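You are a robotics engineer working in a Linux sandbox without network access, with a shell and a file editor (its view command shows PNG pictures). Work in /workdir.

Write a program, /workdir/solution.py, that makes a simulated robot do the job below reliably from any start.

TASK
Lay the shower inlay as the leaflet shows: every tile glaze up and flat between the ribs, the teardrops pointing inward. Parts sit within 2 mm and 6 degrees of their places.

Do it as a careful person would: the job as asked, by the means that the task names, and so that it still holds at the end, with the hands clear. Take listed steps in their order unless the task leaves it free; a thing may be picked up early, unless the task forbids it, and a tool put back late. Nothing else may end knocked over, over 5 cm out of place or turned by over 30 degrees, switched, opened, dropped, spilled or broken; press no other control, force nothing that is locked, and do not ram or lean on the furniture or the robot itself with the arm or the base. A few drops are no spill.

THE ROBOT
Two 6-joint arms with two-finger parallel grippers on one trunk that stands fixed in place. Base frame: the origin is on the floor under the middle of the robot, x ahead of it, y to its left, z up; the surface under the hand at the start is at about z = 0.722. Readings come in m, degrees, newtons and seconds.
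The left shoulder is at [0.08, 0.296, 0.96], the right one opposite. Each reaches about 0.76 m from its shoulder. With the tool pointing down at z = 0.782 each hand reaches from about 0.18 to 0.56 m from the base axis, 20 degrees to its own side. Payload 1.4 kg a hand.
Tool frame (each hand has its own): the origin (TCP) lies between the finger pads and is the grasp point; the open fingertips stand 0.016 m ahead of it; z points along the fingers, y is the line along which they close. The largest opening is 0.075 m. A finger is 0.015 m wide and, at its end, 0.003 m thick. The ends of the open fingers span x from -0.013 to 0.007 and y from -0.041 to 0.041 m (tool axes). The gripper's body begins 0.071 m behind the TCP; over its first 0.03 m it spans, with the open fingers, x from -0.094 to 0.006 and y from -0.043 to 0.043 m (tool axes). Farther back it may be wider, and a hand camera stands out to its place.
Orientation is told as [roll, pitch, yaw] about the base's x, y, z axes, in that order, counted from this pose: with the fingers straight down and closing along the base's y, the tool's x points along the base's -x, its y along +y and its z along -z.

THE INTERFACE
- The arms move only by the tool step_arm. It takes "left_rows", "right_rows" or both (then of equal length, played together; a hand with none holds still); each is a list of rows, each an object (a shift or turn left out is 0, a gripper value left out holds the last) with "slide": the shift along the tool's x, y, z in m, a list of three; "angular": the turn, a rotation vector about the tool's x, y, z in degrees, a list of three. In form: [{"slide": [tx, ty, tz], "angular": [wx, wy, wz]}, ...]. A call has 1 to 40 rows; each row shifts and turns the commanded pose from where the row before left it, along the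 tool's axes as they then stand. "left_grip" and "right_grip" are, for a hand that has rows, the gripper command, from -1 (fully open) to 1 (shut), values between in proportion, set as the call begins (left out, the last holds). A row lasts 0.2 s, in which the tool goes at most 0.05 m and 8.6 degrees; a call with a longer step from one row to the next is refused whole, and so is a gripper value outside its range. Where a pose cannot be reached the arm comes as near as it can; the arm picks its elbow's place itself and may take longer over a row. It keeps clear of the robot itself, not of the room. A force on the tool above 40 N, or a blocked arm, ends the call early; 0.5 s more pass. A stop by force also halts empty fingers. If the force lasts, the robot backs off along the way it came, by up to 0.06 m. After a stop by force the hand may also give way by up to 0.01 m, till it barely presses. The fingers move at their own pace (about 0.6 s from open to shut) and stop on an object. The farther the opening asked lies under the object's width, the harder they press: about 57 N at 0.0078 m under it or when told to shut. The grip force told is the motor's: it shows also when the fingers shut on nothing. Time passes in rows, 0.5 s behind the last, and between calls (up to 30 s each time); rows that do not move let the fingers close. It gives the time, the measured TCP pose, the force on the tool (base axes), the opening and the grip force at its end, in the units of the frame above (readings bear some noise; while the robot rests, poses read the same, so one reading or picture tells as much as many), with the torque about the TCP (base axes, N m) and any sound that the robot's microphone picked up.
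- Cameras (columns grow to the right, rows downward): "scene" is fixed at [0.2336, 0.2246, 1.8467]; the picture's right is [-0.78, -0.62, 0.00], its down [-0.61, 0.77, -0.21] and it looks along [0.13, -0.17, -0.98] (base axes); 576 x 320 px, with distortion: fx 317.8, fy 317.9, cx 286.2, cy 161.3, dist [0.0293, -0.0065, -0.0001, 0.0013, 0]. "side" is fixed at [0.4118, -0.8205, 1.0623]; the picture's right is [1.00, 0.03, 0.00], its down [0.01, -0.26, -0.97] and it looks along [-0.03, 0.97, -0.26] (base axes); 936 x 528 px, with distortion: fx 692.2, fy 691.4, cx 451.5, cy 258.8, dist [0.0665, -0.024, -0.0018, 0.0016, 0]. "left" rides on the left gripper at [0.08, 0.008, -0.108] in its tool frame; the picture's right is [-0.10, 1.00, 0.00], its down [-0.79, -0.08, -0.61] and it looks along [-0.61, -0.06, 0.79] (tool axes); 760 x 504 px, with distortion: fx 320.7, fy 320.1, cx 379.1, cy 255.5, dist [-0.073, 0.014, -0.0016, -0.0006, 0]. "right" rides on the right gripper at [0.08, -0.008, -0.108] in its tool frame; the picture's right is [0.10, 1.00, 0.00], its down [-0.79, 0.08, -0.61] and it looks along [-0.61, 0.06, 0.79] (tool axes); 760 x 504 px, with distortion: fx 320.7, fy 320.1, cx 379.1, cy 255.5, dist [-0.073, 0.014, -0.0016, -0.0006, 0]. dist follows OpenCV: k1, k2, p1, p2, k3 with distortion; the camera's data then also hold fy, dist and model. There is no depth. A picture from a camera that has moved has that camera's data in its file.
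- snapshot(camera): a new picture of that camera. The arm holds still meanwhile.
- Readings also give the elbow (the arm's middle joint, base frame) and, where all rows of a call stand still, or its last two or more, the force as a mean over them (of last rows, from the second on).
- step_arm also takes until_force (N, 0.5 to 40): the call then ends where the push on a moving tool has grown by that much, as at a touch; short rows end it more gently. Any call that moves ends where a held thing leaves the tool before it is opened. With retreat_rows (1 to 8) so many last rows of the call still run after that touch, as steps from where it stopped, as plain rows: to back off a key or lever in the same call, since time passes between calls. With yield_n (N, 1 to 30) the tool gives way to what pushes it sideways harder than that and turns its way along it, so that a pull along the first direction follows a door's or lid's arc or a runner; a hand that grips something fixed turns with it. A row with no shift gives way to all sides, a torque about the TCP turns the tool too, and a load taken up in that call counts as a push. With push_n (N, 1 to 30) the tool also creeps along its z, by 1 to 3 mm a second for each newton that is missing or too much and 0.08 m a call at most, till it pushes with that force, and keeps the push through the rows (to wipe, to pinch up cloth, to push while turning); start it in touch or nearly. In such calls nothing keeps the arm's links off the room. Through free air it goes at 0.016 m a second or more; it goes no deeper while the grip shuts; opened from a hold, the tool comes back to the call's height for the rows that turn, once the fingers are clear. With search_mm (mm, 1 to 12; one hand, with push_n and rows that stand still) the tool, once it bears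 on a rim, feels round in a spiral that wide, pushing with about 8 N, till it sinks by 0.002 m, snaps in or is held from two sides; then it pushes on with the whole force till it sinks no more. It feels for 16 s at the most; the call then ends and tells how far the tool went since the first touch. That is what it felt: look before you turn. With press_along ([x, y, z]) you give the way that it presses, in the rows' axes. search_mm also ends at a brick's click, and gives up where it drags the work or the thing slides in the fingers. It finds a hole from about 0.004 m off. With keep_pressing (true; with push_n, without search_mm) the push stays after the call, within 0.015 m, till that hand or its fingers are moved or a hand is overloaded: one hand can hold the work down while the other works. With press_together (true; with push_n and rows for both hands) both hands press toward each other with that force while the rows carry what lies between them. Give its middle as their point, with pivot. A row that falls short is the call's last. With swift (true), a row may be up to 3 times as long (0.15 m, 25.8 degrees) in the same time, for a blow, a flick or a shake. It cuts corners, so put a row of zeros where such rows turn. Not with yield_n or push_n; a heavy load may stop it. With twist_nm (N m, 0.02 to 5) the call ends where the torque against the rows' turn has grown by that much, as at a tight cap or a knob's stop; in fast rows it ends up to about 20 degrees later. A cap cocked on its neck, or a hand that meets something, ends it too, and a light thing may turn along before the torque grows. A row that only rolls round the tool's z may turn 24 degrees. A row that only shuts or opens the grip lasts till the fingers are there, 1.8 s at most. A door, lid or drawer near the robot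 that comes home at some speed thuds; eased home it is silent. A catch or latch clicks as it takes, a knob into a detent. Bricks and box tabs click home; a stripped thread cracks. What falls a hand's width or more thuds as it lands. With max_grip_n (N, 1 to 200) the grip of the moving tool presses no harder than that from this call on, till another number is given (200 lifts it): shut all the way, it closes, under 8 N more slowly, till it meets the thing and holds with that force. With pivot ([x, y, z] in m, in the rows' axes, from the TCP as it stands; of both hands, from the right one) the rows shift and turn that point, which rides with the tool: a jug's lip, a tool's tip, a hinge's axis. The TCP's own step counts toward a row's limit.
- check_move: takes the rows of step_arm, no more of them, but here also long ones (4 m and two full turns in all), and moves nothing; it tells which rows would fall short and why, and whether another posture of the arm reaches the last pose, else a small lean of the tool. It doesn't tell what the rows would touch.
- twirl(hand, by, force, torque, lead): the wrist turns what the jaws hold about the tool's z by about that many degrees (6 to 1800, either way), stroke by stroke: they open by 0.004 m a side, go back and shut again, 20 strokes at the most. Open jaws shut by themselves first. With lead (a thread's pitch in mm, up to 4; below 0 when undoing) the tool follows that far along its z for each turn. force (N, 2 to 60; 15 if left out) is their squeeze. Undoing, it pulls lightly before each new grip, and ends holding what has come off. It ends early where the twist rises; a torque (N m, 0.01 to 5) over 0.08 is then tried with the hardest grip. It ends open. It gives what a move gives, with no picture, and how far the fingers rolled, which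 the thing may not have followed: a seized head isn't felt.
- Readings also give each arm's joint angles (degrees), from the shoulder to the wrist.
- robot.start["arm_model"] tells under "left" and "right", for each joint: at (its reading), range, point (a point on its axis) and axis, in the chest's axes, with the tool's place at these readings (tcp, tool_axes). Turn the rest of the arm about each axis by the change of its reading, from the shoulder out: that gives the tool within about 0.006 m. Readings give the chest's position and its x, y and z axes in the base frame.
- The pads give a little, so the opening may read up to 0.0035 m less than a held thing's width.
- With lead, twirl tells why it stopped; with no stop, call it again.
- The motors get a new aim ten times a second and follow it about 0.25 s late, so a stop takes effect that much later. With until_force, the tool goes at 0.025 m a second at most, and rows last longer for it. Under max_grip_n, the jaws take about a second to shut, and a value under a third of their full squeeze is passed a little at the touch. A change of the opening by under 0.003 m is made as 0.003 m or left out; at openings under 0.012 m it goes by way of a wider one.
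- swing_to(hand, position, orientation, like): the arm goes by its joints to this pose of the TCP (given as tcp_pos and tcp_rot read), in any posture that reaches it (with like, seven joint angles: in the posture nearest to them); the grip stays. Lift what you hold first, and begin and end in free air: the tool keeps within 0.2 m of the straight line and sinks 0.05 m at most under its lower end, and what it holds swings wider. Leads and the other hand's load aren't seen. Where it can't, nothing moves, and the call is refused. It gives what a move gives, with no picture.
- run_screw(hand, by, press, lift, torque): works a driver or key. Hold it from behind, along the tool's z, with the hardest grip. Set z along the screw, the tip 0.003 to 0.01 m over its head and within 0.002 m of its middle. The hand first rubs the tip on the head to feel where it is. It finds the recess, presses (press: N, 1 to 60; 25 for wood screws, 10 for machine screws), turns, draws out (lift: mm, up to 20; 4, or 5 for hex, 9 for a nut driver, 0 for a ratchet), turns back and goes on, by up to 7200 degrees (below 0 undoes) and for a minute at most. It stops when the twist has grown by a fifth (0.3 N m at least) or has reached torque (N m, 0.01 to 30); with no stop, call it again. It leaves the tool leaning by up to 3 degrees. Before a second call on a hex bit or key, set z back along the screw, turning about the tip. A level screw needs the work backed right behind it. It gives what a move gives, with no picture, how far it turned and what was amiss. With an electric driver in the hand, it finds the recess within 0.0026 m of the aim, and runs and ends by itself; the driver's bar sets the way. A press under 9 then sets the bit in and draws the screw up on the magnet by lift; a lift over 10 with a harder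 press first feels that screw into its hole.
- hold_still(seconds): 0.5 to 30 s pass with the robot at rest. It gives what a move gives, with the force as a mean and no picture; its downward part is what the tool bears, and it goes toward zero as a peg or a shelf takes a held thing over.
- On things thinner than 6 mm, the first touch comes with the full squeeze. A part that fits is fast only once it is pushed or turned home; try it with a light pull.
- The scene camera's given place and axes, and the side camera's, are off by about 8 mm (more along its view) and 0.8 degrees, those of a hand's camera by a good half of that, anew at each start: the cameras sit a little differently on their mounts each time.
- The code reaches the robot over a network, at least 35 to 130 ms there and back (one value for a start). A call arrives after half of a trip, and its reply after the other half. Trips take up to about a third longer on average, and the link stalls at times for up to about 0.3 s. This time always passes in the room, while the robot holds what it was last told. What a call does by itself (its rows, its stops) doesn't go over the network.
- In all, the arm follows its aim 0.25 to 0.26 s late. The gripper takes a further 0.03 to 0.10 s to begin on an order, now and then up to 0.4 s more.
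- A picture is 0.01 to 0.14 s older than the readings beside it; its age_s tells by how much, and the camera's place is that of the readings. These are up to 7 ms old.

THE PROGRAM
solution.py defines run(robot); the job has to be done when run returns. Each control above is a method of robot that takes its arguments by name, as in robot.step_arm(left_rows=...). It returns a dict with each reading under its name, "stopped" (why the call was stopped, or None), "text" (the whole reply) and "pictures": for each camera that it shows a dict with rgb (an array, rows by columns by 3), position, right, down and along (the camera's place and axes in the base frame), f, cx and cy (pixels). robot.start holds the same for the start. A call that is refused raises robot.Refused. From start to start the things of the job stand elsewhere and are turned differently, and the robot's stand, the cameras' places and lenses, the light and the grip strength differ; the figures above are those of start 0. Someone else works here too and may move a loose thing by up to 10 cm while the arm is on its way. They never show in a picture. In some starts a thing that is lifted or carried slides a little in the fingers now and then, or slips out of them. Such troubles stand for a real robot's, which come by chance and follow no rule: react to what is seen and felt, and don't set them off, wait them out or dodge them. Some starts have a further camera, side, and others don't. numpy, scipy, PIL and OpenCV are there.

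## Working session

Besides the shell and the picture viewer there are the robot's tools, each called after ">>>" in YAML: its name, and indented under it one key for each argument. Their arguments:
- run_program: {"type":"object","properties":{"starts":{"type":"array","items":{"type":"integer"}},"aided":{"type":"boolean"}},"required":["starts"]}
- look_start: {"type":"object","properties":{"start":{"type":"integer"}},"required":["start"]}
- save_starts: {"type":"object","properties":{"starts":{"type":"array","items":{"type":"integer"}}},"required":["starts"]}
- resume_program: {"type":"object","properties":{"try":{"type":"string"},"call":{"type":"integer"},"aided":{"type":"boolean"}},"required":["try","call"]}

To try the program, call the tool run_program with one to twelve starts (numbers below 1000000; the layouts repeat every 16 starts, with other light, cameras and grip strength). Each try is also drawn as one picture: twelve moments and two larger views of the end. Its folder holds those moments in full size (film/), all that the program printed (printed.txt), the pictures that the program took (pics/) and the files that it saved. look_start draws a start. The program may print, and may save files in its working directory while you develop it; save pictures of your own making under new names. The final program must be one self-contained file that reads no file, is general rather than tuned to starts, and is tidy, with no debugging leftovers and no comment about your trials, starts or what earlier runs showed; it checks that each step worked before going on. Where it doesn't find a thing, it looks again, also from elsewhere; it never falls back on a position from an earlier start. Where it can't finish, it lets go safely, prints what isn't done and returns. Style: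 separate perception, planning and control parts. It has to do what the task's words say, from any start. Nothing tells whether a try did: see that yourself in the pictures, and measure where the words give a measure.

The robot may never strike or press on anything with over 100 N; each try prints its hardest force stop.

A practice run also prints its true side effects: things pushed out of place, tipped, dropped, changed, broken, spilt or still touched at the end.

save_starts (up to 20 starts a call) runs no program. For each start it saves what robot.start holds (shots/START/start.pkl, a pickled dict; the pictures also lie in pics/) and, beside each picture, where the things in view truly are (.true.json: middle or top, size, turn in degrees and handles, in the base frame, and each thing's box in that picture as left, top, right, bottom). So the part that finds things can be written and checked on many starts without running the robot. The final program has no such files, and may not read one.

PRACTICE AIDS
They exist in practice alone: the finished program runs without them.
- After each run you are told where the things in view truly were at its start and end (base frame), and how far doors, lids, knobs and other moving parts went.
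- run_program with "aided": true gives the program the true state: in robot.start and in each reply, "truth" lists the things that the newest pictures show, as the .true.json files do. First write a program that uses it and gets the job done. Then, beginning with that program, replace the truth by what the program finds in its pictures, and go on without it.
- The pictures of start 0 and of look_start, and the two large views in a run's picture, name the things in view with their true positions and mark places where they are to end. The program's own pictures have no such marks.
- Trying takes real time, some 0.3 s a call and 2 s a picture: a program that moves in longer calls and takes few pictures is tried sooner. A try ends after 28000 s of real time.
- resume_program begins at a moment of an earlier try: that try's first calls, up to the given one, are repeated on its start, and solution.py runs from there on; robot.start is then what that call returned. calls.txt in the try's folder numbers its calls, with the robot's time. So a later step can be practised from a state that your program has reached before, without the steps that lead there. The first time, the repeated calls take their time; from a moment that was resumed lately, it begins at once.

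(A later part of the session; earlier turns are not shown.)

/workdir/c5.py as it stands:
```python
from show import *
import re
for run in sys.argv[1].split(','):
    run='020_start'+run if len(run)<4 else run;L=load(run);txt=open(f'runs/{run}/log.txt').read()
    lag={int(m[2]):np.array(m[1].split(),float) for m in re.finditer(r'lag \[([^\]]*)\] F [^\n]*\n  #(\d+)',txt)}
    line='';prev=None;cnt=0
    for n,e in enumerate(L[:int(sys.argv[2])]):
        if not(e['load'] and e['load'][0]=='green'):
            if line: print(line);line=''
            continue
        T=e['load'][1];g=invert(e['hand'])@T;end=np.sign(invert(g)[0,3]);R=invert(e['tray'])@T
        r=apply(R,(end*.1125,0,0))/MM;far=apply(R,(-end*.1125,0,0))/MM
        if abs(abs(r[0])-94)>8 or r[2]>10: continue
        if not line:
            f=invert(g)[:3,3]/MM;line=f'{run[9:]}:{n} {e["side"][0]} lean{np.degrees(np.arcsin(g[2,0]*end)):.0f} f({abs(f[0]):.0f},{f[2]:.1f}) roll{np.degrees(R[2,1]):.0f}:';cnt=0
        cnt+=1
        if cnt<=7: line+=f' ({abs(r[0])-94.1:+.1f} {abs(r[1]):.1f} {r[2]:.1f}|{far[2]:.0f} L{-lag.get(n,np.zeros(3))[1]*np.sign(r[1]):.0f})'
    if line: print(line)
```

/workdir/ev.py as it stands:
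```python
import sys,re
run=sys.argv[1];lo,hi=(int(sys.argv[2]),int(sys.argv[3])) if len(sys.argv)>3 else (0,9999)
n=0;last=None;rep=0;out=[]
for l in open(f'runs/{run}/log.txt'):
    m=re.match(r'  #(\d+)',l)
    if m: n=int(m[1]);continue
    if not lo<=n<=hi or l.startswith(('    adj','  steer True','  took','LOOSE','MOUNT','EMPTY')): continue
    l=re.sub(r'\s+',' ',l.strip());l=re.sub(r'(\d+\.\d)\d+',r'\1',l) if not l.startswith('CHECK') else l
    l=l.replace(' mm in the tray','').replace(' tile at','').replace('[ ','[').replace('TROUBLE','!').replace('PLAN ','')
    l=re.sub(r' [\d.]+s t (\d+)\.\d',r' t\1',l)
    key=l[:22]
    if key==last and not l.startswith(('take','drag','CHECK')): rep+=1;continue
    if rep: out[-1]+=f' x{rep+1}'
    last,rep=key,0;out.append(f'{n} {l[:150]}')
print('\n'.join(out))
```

```bash
cd /workdir; cat src/70_hand.py src/80_skills.py src/90_job.py
```

```text
# ======================================================================================
# Control: one hand
# ======================================================================================

class Hand:
    """Moves a hand to true poses, works its fingers and takes its pictures."""

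    SHORT = ("out of reach", "would meet")

    def __init__(self, robot, side):
        self.robot, self.side = robot, side
        self.sign = 1 if side == "left" else -1
        self.arm = Arm(robot.start, side)
        self.wait()
        self.aim = self.reading()
        self.calibration = Calibration(self.arm, self.aim)
        self.mount = self.nominal_mount = invert(self.aim) @ camera_pose(self._picture())
        self.load = self.grip = None
        self.parked = self.grip_seen = False
        self.free_lag = 0.0

    def _read(self, name):
        return self.reply[f"{self.side}_{name}"]

    def reading(self):
        turn = Rotation.from_euler("xyz", self._read("tcp_rot"), degrees=True).as_matrix()
        return pose(turn @ HAND_IN_TOOL[:3, :3], self._read("tcp_pos")) @ HAND_IN_TOOL

    def opening(self):
        return self._read("gripper_width")

    def holds(self, tile):
        return abs(self.opening() - tile.width + MM) < 3.8 * MM

    def where(self):
        return self.calibration.true(self.calibration.reading)

    def lag(self):
        """The way from the commanded position to where the hand has stayed."""
        return (self.calibration.reading - self.aim)[:3, 3]

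    def rests(self, depth=3 * MM):
        return self.lag()[2] > self.free_lag + depth

    def blocked(self):
        return bool(self.reply.get("stopped")) or self.rests(6 * MM) or norm(self.lag()[:2]) > 10 * MM

    def margin(self, hands):
        return self.arm.margin(self.calibration.to_read(hands))

    def _play(self, aims, **options):
        """Run the commanded pose through these poses; False if the call ended early."""
        for first in range(0, len(aims), 40):
            chain = np.array([self.aim, *aims[first:first + 40]]) @ invert(HAND_IN_TOOL)
            rows = [{"slide": step[:3, 3].tolist(),
                     "angular": Rotation.from_matrix(step[:3, :3]).as_rotvec(degrees=True).tolist()}
                    for step in invert(chain[:-1]) @ chain[1:]]
            try:
                self.reply = self.robot.step_arm(**{self.side + "_rows": rows}, **options)
            except self.robot.Refused as refusal:
                raise Trouble(f"a move was refused: {refusal}") from refusal
            self.calibration.moved(self.reading())
            if self.reply["stopped"] or any(words in self.reply["text"] for words in self.SHORT):
                self.aim = self.reading()
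                return False
            self.aim = chain[-1] @ HAND_IN_TOOL
        return True

    def move(self, *waypoints, pace=0.035, **options):
        """Go through true poses, at most pace metres a row."""
        legs = zip((self.where(), *waypoints), waypoints)
        path = [aim for leg in legs for aim in route(self, *leg, pace)]
        lag = twist_between(self.calibration.reading, self.aim)
        fade = np.minimum(np.arange(1, len(path) + 1) / 2, 1)
        aims = [displace(aim, lag * (1 - part)) for aim, part in zip(path, fade)]
        stretched = self.arm.joints(aims[-1])[2] < 30 * DEG
        arrived = self._play(aims + aims[-1:] * (6 if stretched else 1), **options)
        self.parked, self.free_lag = False, self.lag()[2]
        return arrived

    def adjust(self, twist, rest=0, **options):
        """Add a small twist to the commanded pose, which keeps what the joints lag behind it."""
        rows = int(max(norm(twist[3:]) / (4 * MM), norm(twist[:3]) / (2 * DEG))) + 1
        aims = [self.arm.nearest(displace(self.aim, twist * (k + 1) / rows)) for k in range(rows)]
        return self._play(aims + aims[-1:] * rest, **options)

    def glide(self, way):
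        """Shift the hand slowly, keeping whatever it presses with."""
        start, end = self.calibration.to_read(np.array([self.where(), shift(*way) @ self.where()]))
        return self.adjust(twist_between(start, end), rest=2)

    def push(self, way):
        """Glide this way without weighing on anything, till the hand lags as it does against a stop."""
        if self.rests(1.5 * MM):
            self.glide([0, 0, self.lag()[2] - self.free_lag + MM])
        self.glide(way)
        for _ in range(3):
            if self.lag() @ unit(way) > -3 * MM:
                self.glide(2.5 * MM * unit(way))

    def set_opening(self, opening, **options):
        grip = float(np.clip(1 - 2 * opening / WIDEST, -1, 1))
        return self._play([self.aim], **{self.side + "_grip": grip}, **options)

    def wait(self):
        self.reply = self.robot.hold_still(seconds=1.5)

    def clock(self):
        return self.reply["t"]

    def _picture(self):
        return self.robot.snapshot(camera=self.side)["pictures"][self.side]

    def view(self):
        picture = self._picture()
        self.calibration.moved(camera_pose(picture) @ invert(self.nominal_mount))
        return View(picture, self.where(), self.calibration.uncertainty(), self.mount, self.opening())


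# ======================================================================================
# Control: taking, setting down and dragging tiles
# ======================================================================================

class Worker:
    """The skills of the two hands, each steered by its camera."""

    SQUEEZE = {"octagon": 25, "dot": 20, "strip": 45}
    CRUISE = TABLE + 50 * MM

    def __init__(self, world, hands):
        self.world, self.hands = world, hands

    def active(self):
        return min(self.hands, key=lambda hand: hand.parked)

    def park(self, hand):
        if not hand.parked:
            self.cross(hand, flat(0.33, hand.sign * 0.44, 0.90, hand.sign * 0.3))
            hand.parked = True

    def travel(self, hand, *stops, pace=0.035):
        for other in self.hands:
            if other is not hand:
                self.park(other)
        self.cross(hand, *stops, pace=pace)

    def cross(self, hand, *stops, pace=0.035):
        """Rise clear of the tiles, cross over and come down."""
        level = self.CRUISE + 0.015 * bool(hand.load and hand.load.shape == "strip")
        way = [hand.where(), *stops]
        way = [raised(where, max(level - where[2, 3], 0)) for where in way] + [stops[-1]]
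        way = [end for start, end in zip([hand.where()] + way, way) if norm(twist_between(start, end)) > 2 * MM]
        if way and not hand.move(*way, pace=pace):
            raise Trouble(f"the {hand.side} hand did not get there")

    def approach(self, hand, tile, where):
        """Come above a pose given in the tile's frame, and find the tile there anew."""
        self.travel(hand, raised(tile.pose @ where, 45 * MM))
        self.world.look(hand, search=True)
        if tile in self.world.laid():
            return tile
        found = self.world.nearest(tile, 12 * MM)
        if found is None or found.score < 0.55:
            self.world.lose(found or tile)
            raise Trouble("the tile is not where it was")
        found.pose = turned_like(found.pose, tile.pose, tile.symmetry)
        if abs(angles_of(invert(found.pose) @ tile.pose)[0]) > 10 * DEG:
            raise Trouble("the tile has turned")
        return found

    def close_in(self, hand, tile, where, tolerance):
        """Bring the hand to a pose given in the tile's frame, picture by picture."""
        for attempt in range(6):
            view = self.world.look(hand)
            if tile in self.world.loose and tile.score < 0.45:
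                raise Trouble("the tile is not where it was")
            error = twist_between(view.hand, tile.pose @ where)
            slack = 1 + 0.15 * attempt
            if (norm(error[3:5]) < tolerance * slack and abs(error[5]) < 1.0 * MM * slack
                    and norm(error[:3]) < 1.8 * DEG * slack or attempt == 5 or hand.blocked()):
                break
            hand.adjust(error * (1 if norm(error[3:]) > 3 * MM else 0.7), rest=1)
        if norm(error[3:5]) > 6 * MM or abs(error[5]) > 4.5 * MM:
            raise Trouble("the fingers did not come to the tile")

    def take(self, plan):
        hand = plan.hand
        hand.set_opening(plan.opening)
        tile = self.approach(hand, plan.tile, plan.grasp)
        grasp = tile.pose @ plan.grasp
        hand.move(raised(grasp, tile.top() - grasp[2, 3] + 6 * MM), pace=0.02)
        self.close_in(hand, tile, plan.grasp, 1.8 * MM)
        hand.set_opening(0, max_grip_n=self.SQUEEZE[tile.shape])
        self.world.handled.add(tile.kind)
        if not hand.holds(tile):
            if hand.opening() < 3 * MM and tile.shape == "dot" and tile.on_table():
                self.world.mirages.append(tile.middle())
            hand.set_opening(plan.opening)
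            self.world.lose(tile)
            raise Trouble("the fingers missed the tile")
        self.world.loose.remove(tile)
        hand.load, hand.grip = tile, settled_grip(hand.where(), tile, plan.grasp)
        tile.in_hand, tile.spread, hand.grip_seen = True, None, False

    def watch_load(self, hand):
        """Look at the tile in the fingers; True if the hand's pose is known from the picture."""
        view = self.world.look(hand)
        if not hand.holds(hand.load):
            raise Trouble("the tile has left the fingers")
        return view.sure

    def steer(self, hand, stage, by_sight):
        """Bring the held tile to a stage of its way down, picture by picture."""
        if stage.push is not None:
            hand.push(stage.push)
            self.watch_load(hand)
        for attempt in range(11):
            if stage.cornered and stage.astray(hand.load.pose):
                return False
            change = stage.correction(hand.load.pose, 1 + 0.06 * attempt, hand.rests())
            if change is None or attempt == 10 or hand.blocked():
                return change is None or not by_sight
            where = hand.load.pose @ invert(hand.grip)
            hand.adjust(twist_between(where, change @ where), rest=1)
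            if not self.watch_load(hand) and by_sight:
                return False

    def set_down(self, plan):
        hand, tile, by_sight = plan.hand, plan.hand.load, plan.slot is not None
        above = raised(descent(hand, plan, self.world)[0].pose, 10 * MM) @ invert(hand.grip)
        inward = (self.world.tray.pose - hand.where())[:2, 3]
        detour = [shift(*0.7 * inward) @ hand.where()] * int(tile.shape == "strip" and inward[0] < -0.12)
        self.travel(hand, *detour, above, pace=0.025)
        if not ((self.watch_load(hand) or not by_sight)
                and all(self.steer(hand, stage, by_sight) for stage in descent(hand, plan, self.world))):
            hand.move(raised(hand.where(), 14 * MM), pace=0.01)
            raise Trouble("the tile did not come to its place")
        self.open_and_rise(hand)

    def open_and_rise(self, hand):
        """Let go, and draw the fingers back, upward and along their pads."""
        hand.set_opening(hand.load.width + RELEASE)
        hand.load, where = None, hand.where()
        back = unit(np.array([0, 0, 1]) - where[2, 1] * where[:3, 1])
        hand.move(shift(*35 * MM * back) @ where, pace=0.015)

    def let_go(self, hand):
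        """After a mishap: lower whatever is still held till it touches, and come clear."""
        if hand.load:
            if hand.opening() > 5 * MM:
                hand.adjust(np.r_[0, 0, 0, 0, 0, TABLE - hand.where()[2, 3]], until_force=8)
            self.world.suspect(apply(hand.where(), hand.grip[:3, 3]), 0.05, 5)
            self.open_and_rise(hand)

    def drag(self, plan):
        hand = plan.hand
        hand.set_opening(0, max_grip_n=10)
        where = invert(plan.tile.pose) @ plan.contact
        tile = self.approach(hand, plan.tile, where)
        hover = invert(tile.pose) @ raised(tile.pose @ where, 4 * MM)
        hand.move(raised(tile.pose @ hover, 4 * MM), pace=0.02)
        self.close_in(hand, tile, hover, 1.2 * MM)
        self.world.handled.add(tile.kind)
        gap = (hand.where() - tile.pose @ where)[2, 3]
        hand.glide([0, 0, -gap - plan.press])
        hand.glide([*(plan.way + 8 * MM * unit(plan.way)), 0])
        hand.glide([*-6 * MM * unit(plan.way) * (tile.shape == "strip"), plan.press + 8 * MM])
        hand.move(raised(hand.where(), 30 * MM), pace=0.015)
        return tile


# ======================================================================================
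# The job
# ======================================================================================

class Job:
    """Works through the leaflet, one checked action at a time."""

    SECONDS = 5000

    def __init__(self, robot):
        self.hands = [Hand(robot, side) for side in ("left", "right")]
        self.world = World()
        self.planner = Planner(self.world, self.hands)
        self.worker = Worker(self.world, self.hands)

    def go_to_see(self, hand, point, distance, yaw, lean=0):
        self.worker.travel(hand, self.planner.viewpoint(hand, point, distance, yaw * DEG, lean * DEG))

    def measure_mount(self, hand):
        """Find the camera's seat on its hand from the fingers, against other backgrounds if need be."""
        self.worker.park(hand)
        results = []
        while len(results) < 3 and all(score < 0.6 for _, score in results):
            if results:
                hand.move(shift(0.04, -hand.sign * 0.06, -0.02) @ hand.where())
            views = []
            for opening in (WIDEST, 28 * MM):
                hand.set_opening(opening)
                views.append(hand.view())
            results.append(find_mount(views))
        hand.mount, _ = max(results, key=lambda result: result[1])
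        hand.set_opening(0, max_grip_n=10)

    def find_tray(self, hand):
        known = [] if self.world.tray is None else [self.world.tray.pose[:2, 3]] * 2
        points = known + [(0.44, 0.05), (0.44, 0.2), (0.44, -0.12), (0.55, 0.05), (0.33, 0.05)] * 2
        for point, yaw in zip(points, itertools.cycle((-60, -20, -85))):
            with suppress(Trouble):
                self.go_to_see(hand, np.r_[point, FLOOR], 0.3, hand.sign * yaw)
                if self.world.find_tray(hand):
                    return
        raise Trouble("the tray was not found")

    def keep_tray(self, hand):
        if self.world.tray_lost:
            self.world.tray_lost = False
            self.find_tray(hand)

    def prepare(self):
        """Measure each camera's seat, and each arm's errors against the tray; then find the tiles."""
        for hand in self.hands:
            self.measure_mount(hand)
        for hand in self.hands:
            self.find_tray(hand)
            for yaw, lean in ((-100, 0), (0, 15)):
                with suppress(Trouble):
                    self.go_to_see(hand, self.world.tray.pose[:3, 3], 0.2, hand.sign * yaw, lean)
                    self.world.look(hand, search=True)
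        self.search(24)

    def search(self, looks):
        """Look round, each time from elsewhere, till every tile is accounted for."""
        for _ in range(looks):
            if self.world.missing():
                with suppress(Trouble):
                    hand, where = self.planner.lookout()
                    self.keep_tray(hand)
                    self.worker.travel(hand, where)
                    self.world.look(hand, search=True)

    def carry(self, plan):
        """Take a tile and set it down; if it will not go where it should, put it aside."""
        hand = plan.hand
        self.worker.take(plan)
        for attempt in range(5):
            try:
                self.keep_tray(hand)
                self.worker.set_down(plan)
                return plan
            except Trouble:
                hand.wait()
                if attempt == 4 or not hand.load or not hand.holds(hand.load):
                    raise
            if attempt >= 2:
                if plan.slot:
                    plan.slot.failures += 1
                plan = min((self.planner.aside(hand), plan), key=lambda plan: not np.isfinite(plan.cost))

    def act(self, plan):
        if isinstance(plan, Transfer):
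            plan = self.carry(plan)
        elif plan.slot:
            plan.slot.nudges += 1
            plan.slot.state = "unsure"
            self.worker.drag(plan)
        else:
            self.world.lose(self.worker.drag(plan))
        if plan.slot:
            plan.slot.nudges *= isinstance(plan, Drag)
            self.check(plan.hand, plan.slot, (0, 100, -100))
        else:
            self.world.suspect(plan.end.middle(), 0.05, 3)
            self.world.look(plan.hand, search=True)

    def check(self, hand, slot, turns):
        """See whether a tile sits in its slot; unless that is plain, turn the hand and look again."""
        self.world.expect(slot)
        seating = Seating(slot.kind, slot.tile.pose, self.world.bodies())
        for turn in turns:
            if turn:
                self.go_to_see(hand, slot.tile.middle(), 0.19, angles_of(hand.where())[0] / DEG + turn)
            seating.weigh(self.world.look(hand))
            if seating.is_plain():
                break
        self.world.judge(slot, seating)

    def advance(self, step):
        self.keep_tray(self.worker.active())
        for slot in self.world.having("unsure"):
            self.check(self.worker.active(), slot, (30, 100, -100))
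        self.search(6)
        if not all(slot.state == "seated" for slot in step):
            plan = self.planner.choose(step)
            if not np.isfinite(plan.cost):
                raise Trouble("no tile can be had")
            self.act(plan)

    def complete(self, step):
        failures = 0
        while failures < 10 and self.has_time() and not all(slot.state == "seated" for slot in step):
            self.planner.whim = 0.7 * failures
            try:
                self.advance(step)
                failures = 0
            except Trouble:
                failures += 1
                self.let_go()

    def inspect(self):
        """Look over the whole inlay from two sides, and mark the tiles that need a closer look."""
        hand, slots = self.worker.active(), self.world.having("seated")
        seatings = [Seating(slot.kind, slot.tile.pose, self.world.bodies()) for slot in slots]
        for yaw in (-90, 0):
            self.go_to_see(hand, self.world.tray.pose[:3, 3], 0.21, hand.sign * yaw)
            view = self.world.look(hand)
            for seating in seatings:
                seating.weigh(view)
        for slot, seating in zip(slots, seatings):
            if not seating.is_there() or seating.perched(-0.05):
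                slot.state = "unsure"

    def has_time(self):
        return max(hand.clock() for hand in self.hands) < self.SECONDS

    def let_go(self):
        for hand in self.hands:
            with suppress(Trouble):
                self.worker.let_go(hand)

    def work(self):
        self.prepare()
        for step in self.world.steps:
            self.complete(step)
        with suppress(Trouble):
            self.inspect()
        for step in self.world.steps:
            self.complete(step)

    def finish(self):
        """Leave the hands empty and clear, and tell what is not done."""
        self.let_go()
        for hand in self.hands:
            with suppress(Trouble):
                self.worker.park(hand)
        undone = [slot for slot in self.world.slots if slot.state != "seated"]
        for slot in undone:
            print(f"Not done: {slot} ({slot.state}).")
        if not undone:
            print("The inlay is laid.")


def run(robot):
    job = Job(robot)
    try:
        job.work()
    except Trouble as trouble:
        print(f"Stopped: {trouble}.")
    finally:
        job.finish()
```

```bash
cd /workdir; python ev.py 022_start33 | cut -c1-200; echo; python ev.py 022_start40 | cut -c1-200
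```

```text
10 TRAY 0.5 0.0 -2.2 missing set() looks 11
10 drag green right 12.1 [732.1 -28.1 722. ] [64.3 -0. 0. ] spot [-98.9 -2.0 17.3] att [-88.8 -0. 30. ] way [-45. -77.9] None t108
17 take green right 5.9 [730.8 -30.7 722. ] [64.1 -0. 0. ] grasp [-0. 40. -15.] [-89.4 -0.5 7.5] 27.2 [541.0 -396.7] t161
26 take green right 0.7 [543.5 -395.3 722. ] [45.2 -0. 0. ] grasp [-0. -5. 0.] [-51.3 0. 9.5] 27.2 green (-94, 0) t201
38 CHECK green (-94, 0) 1 filled 37 2 seated +0.05/0.35 +0.36/1.58 [1. 0.99] [-0.03 -0.07]
38 drag green left 10.6 [683.6 246.1 722. ] [-88.8 -0. 0. ] spot [0.2 12.4 17.3] att [85.1 0. -30. ] way [-35. 60.6] None t121
45 take green left 7.9 [655.2 283.2 722. ] [-85.7 -0. 0. ] grasp [-0. 15. 15.] [-77.4 0.5 7.5] 27.2 green (94, 0) t280
52 ! the fingers did not come to the tile
52 drag green left 11.2 [663.9 283.9 722. ] [-85.8 -0. 0. ] spot [-53.3 11.7 17.3] att [48.7 20. -30. ] way [-15. 25.9] None t308
53 ! the tile is not where it was
59 NO ['green (94, 0)', 'green (-94, 0)'] [] 0.0s
59 ! no tile can be had
63 !! play left stopped in row 8 (left hand): the held thing left the tool; the commanded pose is now the measured one [] [452.7 257.8 837.7] [0.4 0.5 -0
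63 ! the left hand did not get there
64 NO ['green (94, 0)', 'green (-94, 0)'] [] 0.0s
64 ! no tile can be had
70 NO ['green (94, 0)', 'green (-94, 0)'] [] 0.0s
70 ! no tile can be had
73 STRAY green [-96.2 258.6 -2.4 ] [120.0 0.9 0.0] 1.0 loose 74
74 take green left 8.0 [414.7 315.4 732. ] [117.8 0.9 0.0] grasp [180. 10. 8.] [63.2 -0.1 8.5] 23.2 green (94, 0) t560
86 CHECK green (94, 0) 0 filled 86 1 seated +0.22/1.15 [0.93] [-0.04]
86 END cpu 111 looks 87

9 TRAY 0.5 0.0 -1.8 missing set() looks 10
9 take green right 5.3 [688.5 -102.1 722. ] [-102.3 -0. 0. ] grasp [180. 35. -15.] [89.9 0.5 7.5] 27.2 [577.1 -381.2] t117
15 take green right 1.0 [577.4 -383.2 722. ] [44.8 -0. 0. ] grasp [-0. -0. 0.] [-50.6 0. 9.5] 27.2 green (-94, 0) t153
30 CHECK green (-94, 0) 1 filled 29 2 seated +0.08/0.54 +0.44/1.85 [1. 0.99] [0.06 -0.06]
30 drag green left 6.5 [724.6 149.8 722. ] [86.7 -0. 0. ] spot [0.2 -12.4 17.3] att [92.4 -10. -30. ] way [-77.9 45. ] None t95
33 !! play left stopped in row 3 (left hand): the force on the tool passed its limit at 40 N (the readings are from after the stop); the commanded pose i
37 ! the fingers did not come to the tile
37 drag green left 7.9 [731.3 149.4 722. ] [86.7 -0. 0. ] spot [-0.8 -11.9 17.7] att [-117.5 -10. 40. ] way [-70. 0.] None t235
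37 STRAY green [213.8 96.9 -12.3] [89.1 0.0 -0.0] 1.0 loose 38
41 STRAY green [142.5 132.8 -12.4 ] [82.4 0. -0. ] 1.0 loose 42
42 take green left 3.5 [653.8 196.8 722. ] [80.5 0. -0. ] grasp [-0. -15. -15.] [-52.7 -0.5 7.5] 27.2 green (94, 0) t269
51 steer False z 4.5 err [-3.3 -2.4 7.9] [0.0 -1.7 -0.2]
51 ! the tile did not come to its place
54 steer False z 4.5 err [-2.9 -3.3 7.8 ] [0.1 -1.3 -0.0]
54 ! the tile did not come to its place
57 steer False z 4.5 err [-2.9 -3.1 7.7] [0. -0.8 0.1]
57 ! the tile did not come to its place
61 steer False z 4.5 err [-2.9 -3.3 6.5 ] [0.1 -2.0 -0.2]
61 ! the tile did not come to its place
65 steer False z 4.5 err [4.8 -3.2 9.4] [0.2 -3.8 -0.4]
65 ! the tile did not come to its place
65 !! play left stopped in row 7 (left hand): the force on the tool changed by as much as was asked; the commanded pose now lies on the row's line, as fa
65 STRAY green [92.6 -1.5 6.7] [91.1 -1.6 0.0] 0.9 loose 66
66 take green left 3.9 [599.6 64.1 741.1] [89.2 -1.6 0.0] grasp [180. 10. 8.] [48.2 -0.1 8.5] 27.2 green (94, 0) t380
66 STRAY green [92.9 -41.6 9.5] [91.1 0.4 -0.0] 0.9 loose 67
67 ! the tile is not where it was
67 take green left 4.6 [598.6 24.0 743.9] [89.2 0.4 -0.0] grasp [180. 20. 8.] [61.7 -0.1 8.5] 27.2 green (94, 0) t393
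78 CHECK green (94, 0) 0 filled 78 1 seated +0.18/0.88 [0.99] [-0.14]
78 END cpu 58 looks 79
```

```bash
cd /workdir; python c5.py 022_start31,022_start45,022_start47,022_start33,022_start40,022_start30,022_start37,022_start43,022_start46,022_start49 200 | cut -c1-260
```

```text
31:36 r lean5 f(49,8.9) roll-0: (-1.1 107.4 4.6|18 L-1) (+0.7 112.2 1.9|17 L2) (+0.6 112.6 3.8|6 L1) (+0.8 112.7 1.4|2 L2)
31:52 l lean15 f(77,6.4) roll12: (-1.5 106.6 6.2|20 L-1) (+0.7 111.9 5.0|22 L3) (+0.7 111.9 4.5|21 L3) (+0.7 112.2 4.8|8 L4) (+0.7 112.4 2.5|2 L3)
45:37 r lean-5 f(51,7.0) roll0: (-0.9 109.1 3.6|19 L-0) (+0.4 112.6 0.7|18 L2) (+0.7 113.5 2.5|6 L2)
45:51 l lean15 f(76,8.8) roll16: (-0.7 106.7 6.0|20 L-2) (+2.1 112.0 4.5|22 L3) (+2.0 112.7 5.1|10 L3) (+2.0 112.9 4.2|3 L3)
47:23 r lean10 f(48,5.0) roll0: (-1.2 108.1 3.4|19 L-3) (-0.5 112.7 1.4|20 L1) (-0.1 113.3 3.1|7 L2) (-0.1 113.4 3.8|4 L2) (-0.1 113.3 3.8|4 L2)
47:43 l lean15 f(77,3.8) roll-12: (-0.2 105.8 7.4|24 L-1) (-0.6 106.1 5.7|23 L-1) (+0.7 111.8 3.9|23 L2) (+0.7 112.4 4.0|8 L3)
33:33 r lean-5 f(50,8.0) roll0: (-1.1 108.7 4.0|17 L-0) (+0.4 113.1 2.3|18 L4) (+0.4 113.5 3.3|7 L4) (+0.4 113.5 2.0|4 L3)
33:80 l lean10 f(64,8.9) roll-15: (-0.4 107.3 6.6|20 L-3) (+1.9 113.0 4.8|22 L1) (+1.9 112.9 3.4|21 L2) (+1.7 113.1 5.3|19 L1) (+0.9 113.4 9.2|10 L1) (+0.7 113.5 3.3|4 L0)
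40:24 r lean0 f(51,5.9) roll-0: (-1.9 107.6 6.1|21 L-0) (-1.9 107.7 5.2|20 L-1) (+0.1 111.9 1.3|19 L3) (+0.8 112.7 2.9|5 L2) (+0.8 112.8 2.8|3 L3)
40:73 l lean20 f(62,10.1) roll-4: (+0.1 105.7 5.2|20 L-3) (+1.1 114.1 3.8|25 L1) (+1.1 114.0 2.0|18 L1) (+1.2 114.7 3.6|4 L1) (+1.2 114.6 2.6|3 L1)
30:19 l lean31 f(90,9.3) roll-0: (+3.5 479.4 -11.3|-11 L1)
30:27 l lean0 f(52,6.0) roll0: (-1.8 108.1 5.6|19 L-1) (-0.9 108.4 2.9|16 L-1) (+0.3 112.0 1.2|17 L4) (+0.5 112.6 2.0|5 L4)
30:48 l lean24 f(80,9.0) roll8: (-1.5 104.4 4.0|21 L0) (-0.2 108.8 5.0|27 L6) (-1.2 103.8 5.2|20 L1) (-0.1 108.8 4.8|23 L6) (-0.1 104.2 4.7|19 L2) (-0.0 108.7 1.9|18 L5) (-5.7 346.5 -6.9|-8 L3)
30:68 l lean20 f(76,8.4) roll8: (-1.0 104.4 3.0|16 L-0) (+0.1 110.8 2.7|17 L2) (+0.1 110.7 2.7|17 L2) (+0.1 110.8 3.0|18 L2) (+0.2 111.3 2.6|5 L3)
37:17 l lean10 f(63,7.0) roll0: (-0.9 107.5 3.4|17 L-3) (-0.2 111.3 4.5|19 L2) (-0.1 111.9 4.9|19 L2) (+0.3 112.3 5.0|18 L2) (+0.4 112.3 2.1|5 L2)
37:38 r lean10 f(53,8.5) roll4: (-1.8 106.8 5.2|19 L-2) (-0.4 112.3 1.5|20 L3) (-0.4 112.9 1.8|5 L3)
43:15 r lean21 f(77,3.8) roll-4: (-1.2 106.1 4.2|19 L-2) (+0.7 112.8 3.9|25 L3) (+0.7 113.0 3.5|19 L3) (+0.8 113.4 4.9|6 L4) (+0.8 113.3 4.8|5 L4)
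43:32 l lean-5 f(52,7.5) roll-0: (-0.8 108.4 4.4|18 L-1) (+0.7 112.9 0.5|17 L3) (+0.9 113.4 2.5|5 L3)
46:23 l lean-5 f(52,8.4) roll-0: (-1.5 108.2 4.5|18 L0) (+0.0 111.7 1.7|17 L3) (+0.5 113.1 1.7|5 L3)
46:37 l lean22 f(72,4.6) roll8: (-1.1 110.3 9.2|16 L-1) (-0.3 107.5 4.4|18 L-3) (-0.4 107.4 4.5|18 L-3) (+0.9 117.1 4.3|22 L2) (-0.7 104.7 8.2|23 L-2) (-0.4 104.6 4.8|19 L-2) (+0.9 117.0 4.1|21 L2)
46:61 l lean10 f(63,8.5) roll12: (-1.2 106.2 6.0|19 L-3) (+0.7 112.5 4.3|24 L3) (+0.7 112.7 4.0|18 L4) (+0.7 112.9 4.5|6 L3) (+0.7 112.9 4.4|6 L3)
49:26 r lean-6 f(53,6.7) roll0: (-0.9 108.8 4.0|18 L-2) (+0.5 111.9 1.3|20 L3) (+0.7 112.1 2.2|18 L2) (+0.4 112.6 3.2|4 L3) (+0.4 112.6 3.4|3 L3)
49:44 l lean15 f(77,5.6) roll-12: (-1.7 106.2 6.0|21 L-2) (+0.8 112.2 4.6|23 L2) (+0.6 112.5 3.2|7 L2)
```

```bash
cd /workdir; awk '/#44 /,/#54 /' runs/022_start33/log.txt | cut -c1-220; echo; awk '/#29 /,/#56 /' runs/022_start40/log.txt | cut -c1-220
```

```text
  #44 l sure10 s0 d[ 0.09  0.02  0.11 -0.87 -0.49 -0.85] z21.4 e29
    adjust [  0.     0.01  -0.     0.02  -0.05 -11.14] lag [ 0.29 -1.98  1.08] F [-2.   0.9  1.4]
    adjust [ -0.35   0.25   0.02 -42.66  64.86  -0.66] lag [ 7.07 -5.28  4.53] F [ 1.6 -0.4  0.2]
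    adjust [ 0.03 -0.02 -0.    3.23 -4.95 15.09] lag [ 1.04 -0.87 -0.52] F [-0.5  0.1 -0.9]
  #45 l sure10 s1 d[ 0.13  0.1   0.07 -0.36 -0.4  -0.71] z53.2 e50 loose 19 missing 
PLAN take green left 7.92 [655.26 283.23 722.  ] [-85.73  -0.     0.  ] grasp [-0. 15. 15.] [-77.4   0.5   7.5] 27.2 green tile at (94, 0) mm in the tray 6.4s t 280.6
  #46 l sure11 s11 d[-0.1   0.5  -0.38 -3.65 -1.04 -1.95] z47.5 e0 loose 19 missing 
  #47 l sure11 s9 d[ 0.08  0.27 -0.14 -1.58 -0.34  0.24] z21.1 e0
    adjust [  0.15  -0.63   0.35   9.52   2.23 -13.63] lag [ 0.61 -0.95 -0.24] F [ 0.4 -0.1 -0.7]
  #48 l sure11 s4 d[ 0.03  0.13  0.17 -0.07 -0.27  0.4 ] z10.8 e0
    adjust [ 0.04  0.26 -0.33  4.92 -0.14 -3.29] lag [ 3.7  -0.64  0.91] F [-4.  -0.2  0.8]
  #49 l sure11 s10 d[ 0.03  0.47  0.12 -1.5   0.38 -1.94] z8.1 e7
    adjust [-0.05  0.71 -0.4   3.79 -0.31 -0.62] lag [ 7.07 -1.49  5.51] F [-2.7 -0.4  1. ]
  #50 l sure11 s8 d[-0.04  0.69  0.12 -2.47  0.38 -3.59] z10.5 e7
    adjust [-0.24  0.4   0.09  5.53  0.92 -2.98] lag [ 4.04 -1.4   2.38] F [ 2.1  0.4 -0.4]
  #51 l sure11 s2 d[-0.01  0.03  0.01  0.53 -0.31  0.75] z8.3 e0
    adjust [-0.09 -0.41  0.06  8.57  0.72 -0.83] lag [ 2.39 -1.7  -1.27] F [ 2.4  0.9 -0.4]
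  #52 l sure11 s4 d[-0.    0.07  0.15  0.45  0.12  0.64] z5.5 e0
TROUBLE the fingers did not come to the tile
PLAN drag green left 11.20 [663.93 283.96 722.  ] [-85.83  -0.     0.  ] spot [-53.33  11.74  17.35] att [ 48.72  20.   -30.  ] way [-15.    25.98] None 5.6s t 308.1
  #53 l sure10 s2 WAITED d[ 0.05 -0.14  0.03  0.53 -0.8  -0.61] z58.0 e45 loose 18 missing {'green'}
TROUBLE the tile is not where it was
  #54 l sure10 s2 d[ 0.16  0.2   0.08  0.19 -1.62  0.21] z78.7 e25 loose 18 missing {'green'}

  #29 r sure11 s0 d[-0.18  0.08  0.07  0.35 -0.8  -0.12] z55.5 e27
  #30 r sure11 s2 d[-0.09 -0.03 -0.02  1.02 -0.91 -0.15] z70.3 e48
CHECK green tile at (-94, 0) mm in the tray 1 filled 29 2 seated  +0.08/0.54 +0.44/1.85 [1.   0.99] [ 0.06 -0.06]
PLAN drag green left 6.54 [724.69 149.85 722.  ] [86.79 -0.    0.  ] spot [  0.23 -12.43  17.35] att [ 92.41 -10.   -30.  ] way [-77.94  45.  ] None 7.3s t 95.0
  #31 l sure11 s8 d[ 0.26  0.01 -0.38 -3.26 -0.65  0.01] z64.2 e20 loose 19 missing 
  #32 l sure11 s2 d[-0.03 -0.08 -0.12 -0.92 -2.1  -0.1 ] z27.1 e18
    adjust [ 0.03  0.56  0.23  0.18  2.49 -5.78] lag [ 1.91 -0.76  2.53] F [-6.   0.5  1.1]
  #33 l sure10 s2 WAITED d[-0.14 -0.28 -0.09  0.13 -1.79  1.66] z24.4 e14
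  !! play left stopped in row 3 (left hand): the force on the tool passed its limit at 40 N (the readings are from after the stop); the commanded pose is now the measured one [] [743.1  171.12 751.83] [ 4.  -0.2  0.1]
    adjust [ 0.1   0.05  0.13  2.68  0.98 -3.03] lag [0. 0. 0.] F [ 4.  -0.2  0.1]
  #34 l sure10 s0 WAITED d[-0.05  0.68 -0.03 -3.41 -0.47 -6.33] z13.2 e14
    adjust [ 2.2   2.13 -0.49 -5.01  4.14  8.15] lag [-1.26  0.18 -3.58] F [ 3.4  0.2 -0.8]
  #35 l sure10 s0 d[-0.08  0.06 -0.04 -0.69 -0.24 -0.94] z24.7 e13
    adjust [ 0.2   0.4   0.41  1.51 -1.18 -3.33] lag [-2.05  0.68 -5.37] F [ 4.8  0.6 -1.7]
  #36 l sure10 s1 d[-0.15  0.11  0.01 -1.06 -0.16 -0.84] z20.8 e12
    adjust [-0.23 -0.41 -0.03  4.87 -1.41  0.6 ] lag [ 0.48  1.33 -0.52] F [-2.5  0.1  0.5]
  #37 l sure10 s1 d[-0.2  -0.06  0.02 -0.3  -0.1  -0.26] z27.7 e12
TROUBLE the fingers did not come to the tile
PLAN drag green left 7.97 [731.33 149.47 722.  ] [86.72 -0.    0.  ] spot [ -0.85 -11.99  17.74] att [-117.5  -10.    40. ] way [-70.   0.] None 3.5s t 235.9
STRAY green [213.85  96.94 -12.39] [89.1   0.07 -0.01] 1.00 loose 38
  #38 l sure11 s8 d[-0.27 -0.9   0.03  2.19 -3.48  1.4 ] z61.5 e41 loose 19 missing 
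  #39 l sure11 s2 d[-0.08 -0.26  0.04  0.3  -2.35  0.08] z25.8 e47
    adjust [ 0.02  0.27 -0.04 -1.49  0.62 -4.02] lag [ 0.84  0.16 -0.97] F [ 3.5 -0.8 -0.2]
  #40 l sure11 s2 d[-0.07 -0.14  0.09  0.3  -0.66 -0.76] z20.2 e47
    adjust [-0.07 -0.16 -0.02  0.3  -0.21  1.05] lag [ 0.88  0.45 -1.48] F [-0.4  0.1  0.9]
  #41 l sure11 s1 d[-0.06 -0.12  0.1   0.39 -1.11  0.29] z21.1 e47
    adjust [  0.     0.01  -0.     0.05  -0.05 -10.43] lag [ 3.49 -0.9   4.44] F [-2.6  1.2  2.7]
    adjust [ -0.15   0.18  -0.04 -79.6   -2.82  -0.69] lag [6.02 0.7  5.28] F [ 2.6 -0.7  1. ]
    adjust [ 0.01 -0.03  0.    6.    0.3  15.11] lag [-0.33  1.2  -3.95] F [0.4 0.  0. ]
STRAY green [142.51 132.88 -12.4 ] [82.46  0.   -0.  ] 1.00 loose 42
  #42 l sure11 s3 d[ 0.19  0.08 -0.02 -0.48 -0.67  0.05] z49.9 e77 loose 19 missing 
PLAN take green left 3.53 [653.89 196.86 722.  ] [80.59  0.   -0.  ] grasp [ -0. -15. -15.] [-52.7  -0.5   7.5] 27.2 green tile at (94, 0) mm in the tray 0.0s t 269.5
  #43 l sure11 s7 d[-0.06  0.13  0.55  0.43  0.88 -1.21] z48.1 e27 loose 19 missing 
  #44 l sure11 s4 d[-0.22  0.12  0.17  0.36 -0.39 -0.18] z19.5 e30
    adjust [  0.26  -0.36  -0.25   0.83   0.74 -11.95] lag [-0.61  0.24 -2.07] F [ 2.4 -0.6 -0.3]
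  #45 l sure11 s3 d[-0.18  0.06 -0.01 -0.68 -1.6  -0.57] z8.0 e30
  took 13.4 49.8 grip [56.34  0.    2.97] [-0.02 15.69 -0.09]
  #46 l sure11 s55 WAITED d[-0.03 -0.14  0.28 -4.46  3.25 -2.23] z44.0 e14 load 0.62/116 g[55.19  0.24  7.08][ 0.11 15.3  -0.14] w13.4
    adjust [-0.15 -4.17 -0.31  6.53 -5.9  -5.6 ] lag [-1.48  1.84 -2.54] F [ 3.7 -1.8 -2.4]
  #47 l sure11 s44 WAITED d[-0.04  0.28  0.05  1.53 -0.44 -1.86] z40.8 e25 load 0.60/110 g[55.19  0.24  7.08][ 0.11 15.3  -0.14] w13.4
    adjust [-0.    0.   -0.2  -3.8   1.01  0.  ] lag [-2.08  1.96 -6.47] F [ 4.1 -0.8 -1.8]
  #48 l sure11 s7 d[-0.22 -0.05  0.04  0.47 -0.88 -0.07] z38.8 e28 load 0.62/108 g[55.19  0.24  7.08][ 0.11 15.3  -0.14] w13.4
    adjust [-0.   -0.   -0.2  -0.99  0.41 -0.  ] lag [-1.81  2.26 -5.82] F [ 2.3 -1.2 -1.5]
  #49 l sure11 s2 d[-0.15 -0.01 -0.08 -0.52 -1.69 -0.33] z38.9 e29 load 0.60/95 g[55.19  0.24  7.08][ 0.11 15.3  -0.14] w13.4
  steer True z 14.0 err [-1.19 -0.35  1.11] [-0.12 -0.24  0.34]
    adjust [  0.     0.     0.09   0.02   0.89 -10.03] lag [-2.2  -0.84 -0.46] F [-3.4  2.6  0. ]
  #50 l sure11 s9 d[-0.29 -0.14  0.12  0.97 -0.36  0.93] z35.7 e30 load 0.61/95 g[55.19  0.24  7.08][ 0.11 15.3  -0.14] w13.4
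    adjust [ 1.12 -0.04  0.15 -0.63  2.72 -6.81] lag [-1.   -3.94  4.82] F [1.9 0.7 4.3]
  #51 l sure11 s14 d[-0.36 -0.05 -0.02  0.01 -1.15  0.76] z34.8 e31 load 0.51/95 g[55.19  0.24  7.08][ 0.11 15.3  -0.14] w13.4
  steer False z 4.5 err [-3.3  -2.4   7.93] [ 0.08 -1.72 -0.21]
TROUBLE the tile did not come to its place
  #52 l sure11 s4 d[-0.04 -0.13 -0.03 -0.   -1.1  -0.93] z43.4 e30 load 0.62/110 g[55.19  0.24  7.08][ 0.11 15.3  -0.14] w13.4
    adjust [-0.   -0.   -0.04  1.18 -0.63 -4.85] lag [-0.73  1.11 -2.23] F [-0.6  0.5 -1.1]
  #53 l sure11 s1 d[-0.19 -0.03  0.05 -0.22 -0.38 -0.06] z40.4 e28 load 0.60/96 g[55.19  0.24  7.08][ 0.11 15.3  -0.14] w13.4
  steer True z 14.0 err [ 0.25 -0.76  2.07] [0.01 0.21 0.36]
    adjust [ -0.    -0.    -0.04  -0.08  -0.07 -11.09] lag [ 1.09 -1.89  2.88] F [3.2 0.2 3. ]
  #54 l sure11 s6 d[-0.3  -0.11  0.11  0.18 -0.38  0.53] z35.2 e29 load 0.63/95 g[55.19  0.24  7.08][ 0.11 15.3  -0.14] w13.4
  steer False z 4.5 err [-2.96 -3.38  7.8 ] [ 0.15 -1.36 -0.01]
TROUBLE the tile did not come to its place
  #55 l sure11 s3 d[-0.03 -0.05 -0.01 -0.31 -0.75 -0.84] z42.9 e29 load 0.62/110 g[55.19  0.24  7.08][ 0.11 15.3  -0.14] w13.4
    adjust [-0.    0.   -0.05  0.98 -0.78 -4.28] lag [-1.28  1.28 -2.64] F [-2.5  0.6 -0.8]
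  #56 l sure11 s1 d[-0.15 -0.03  0.08 -0.07 -0.6  -0.19] z40.7 e28 load 0.61/97 g[55.19  0.24  7.08][ 0.11 15.3  -0.14] w13.4
```

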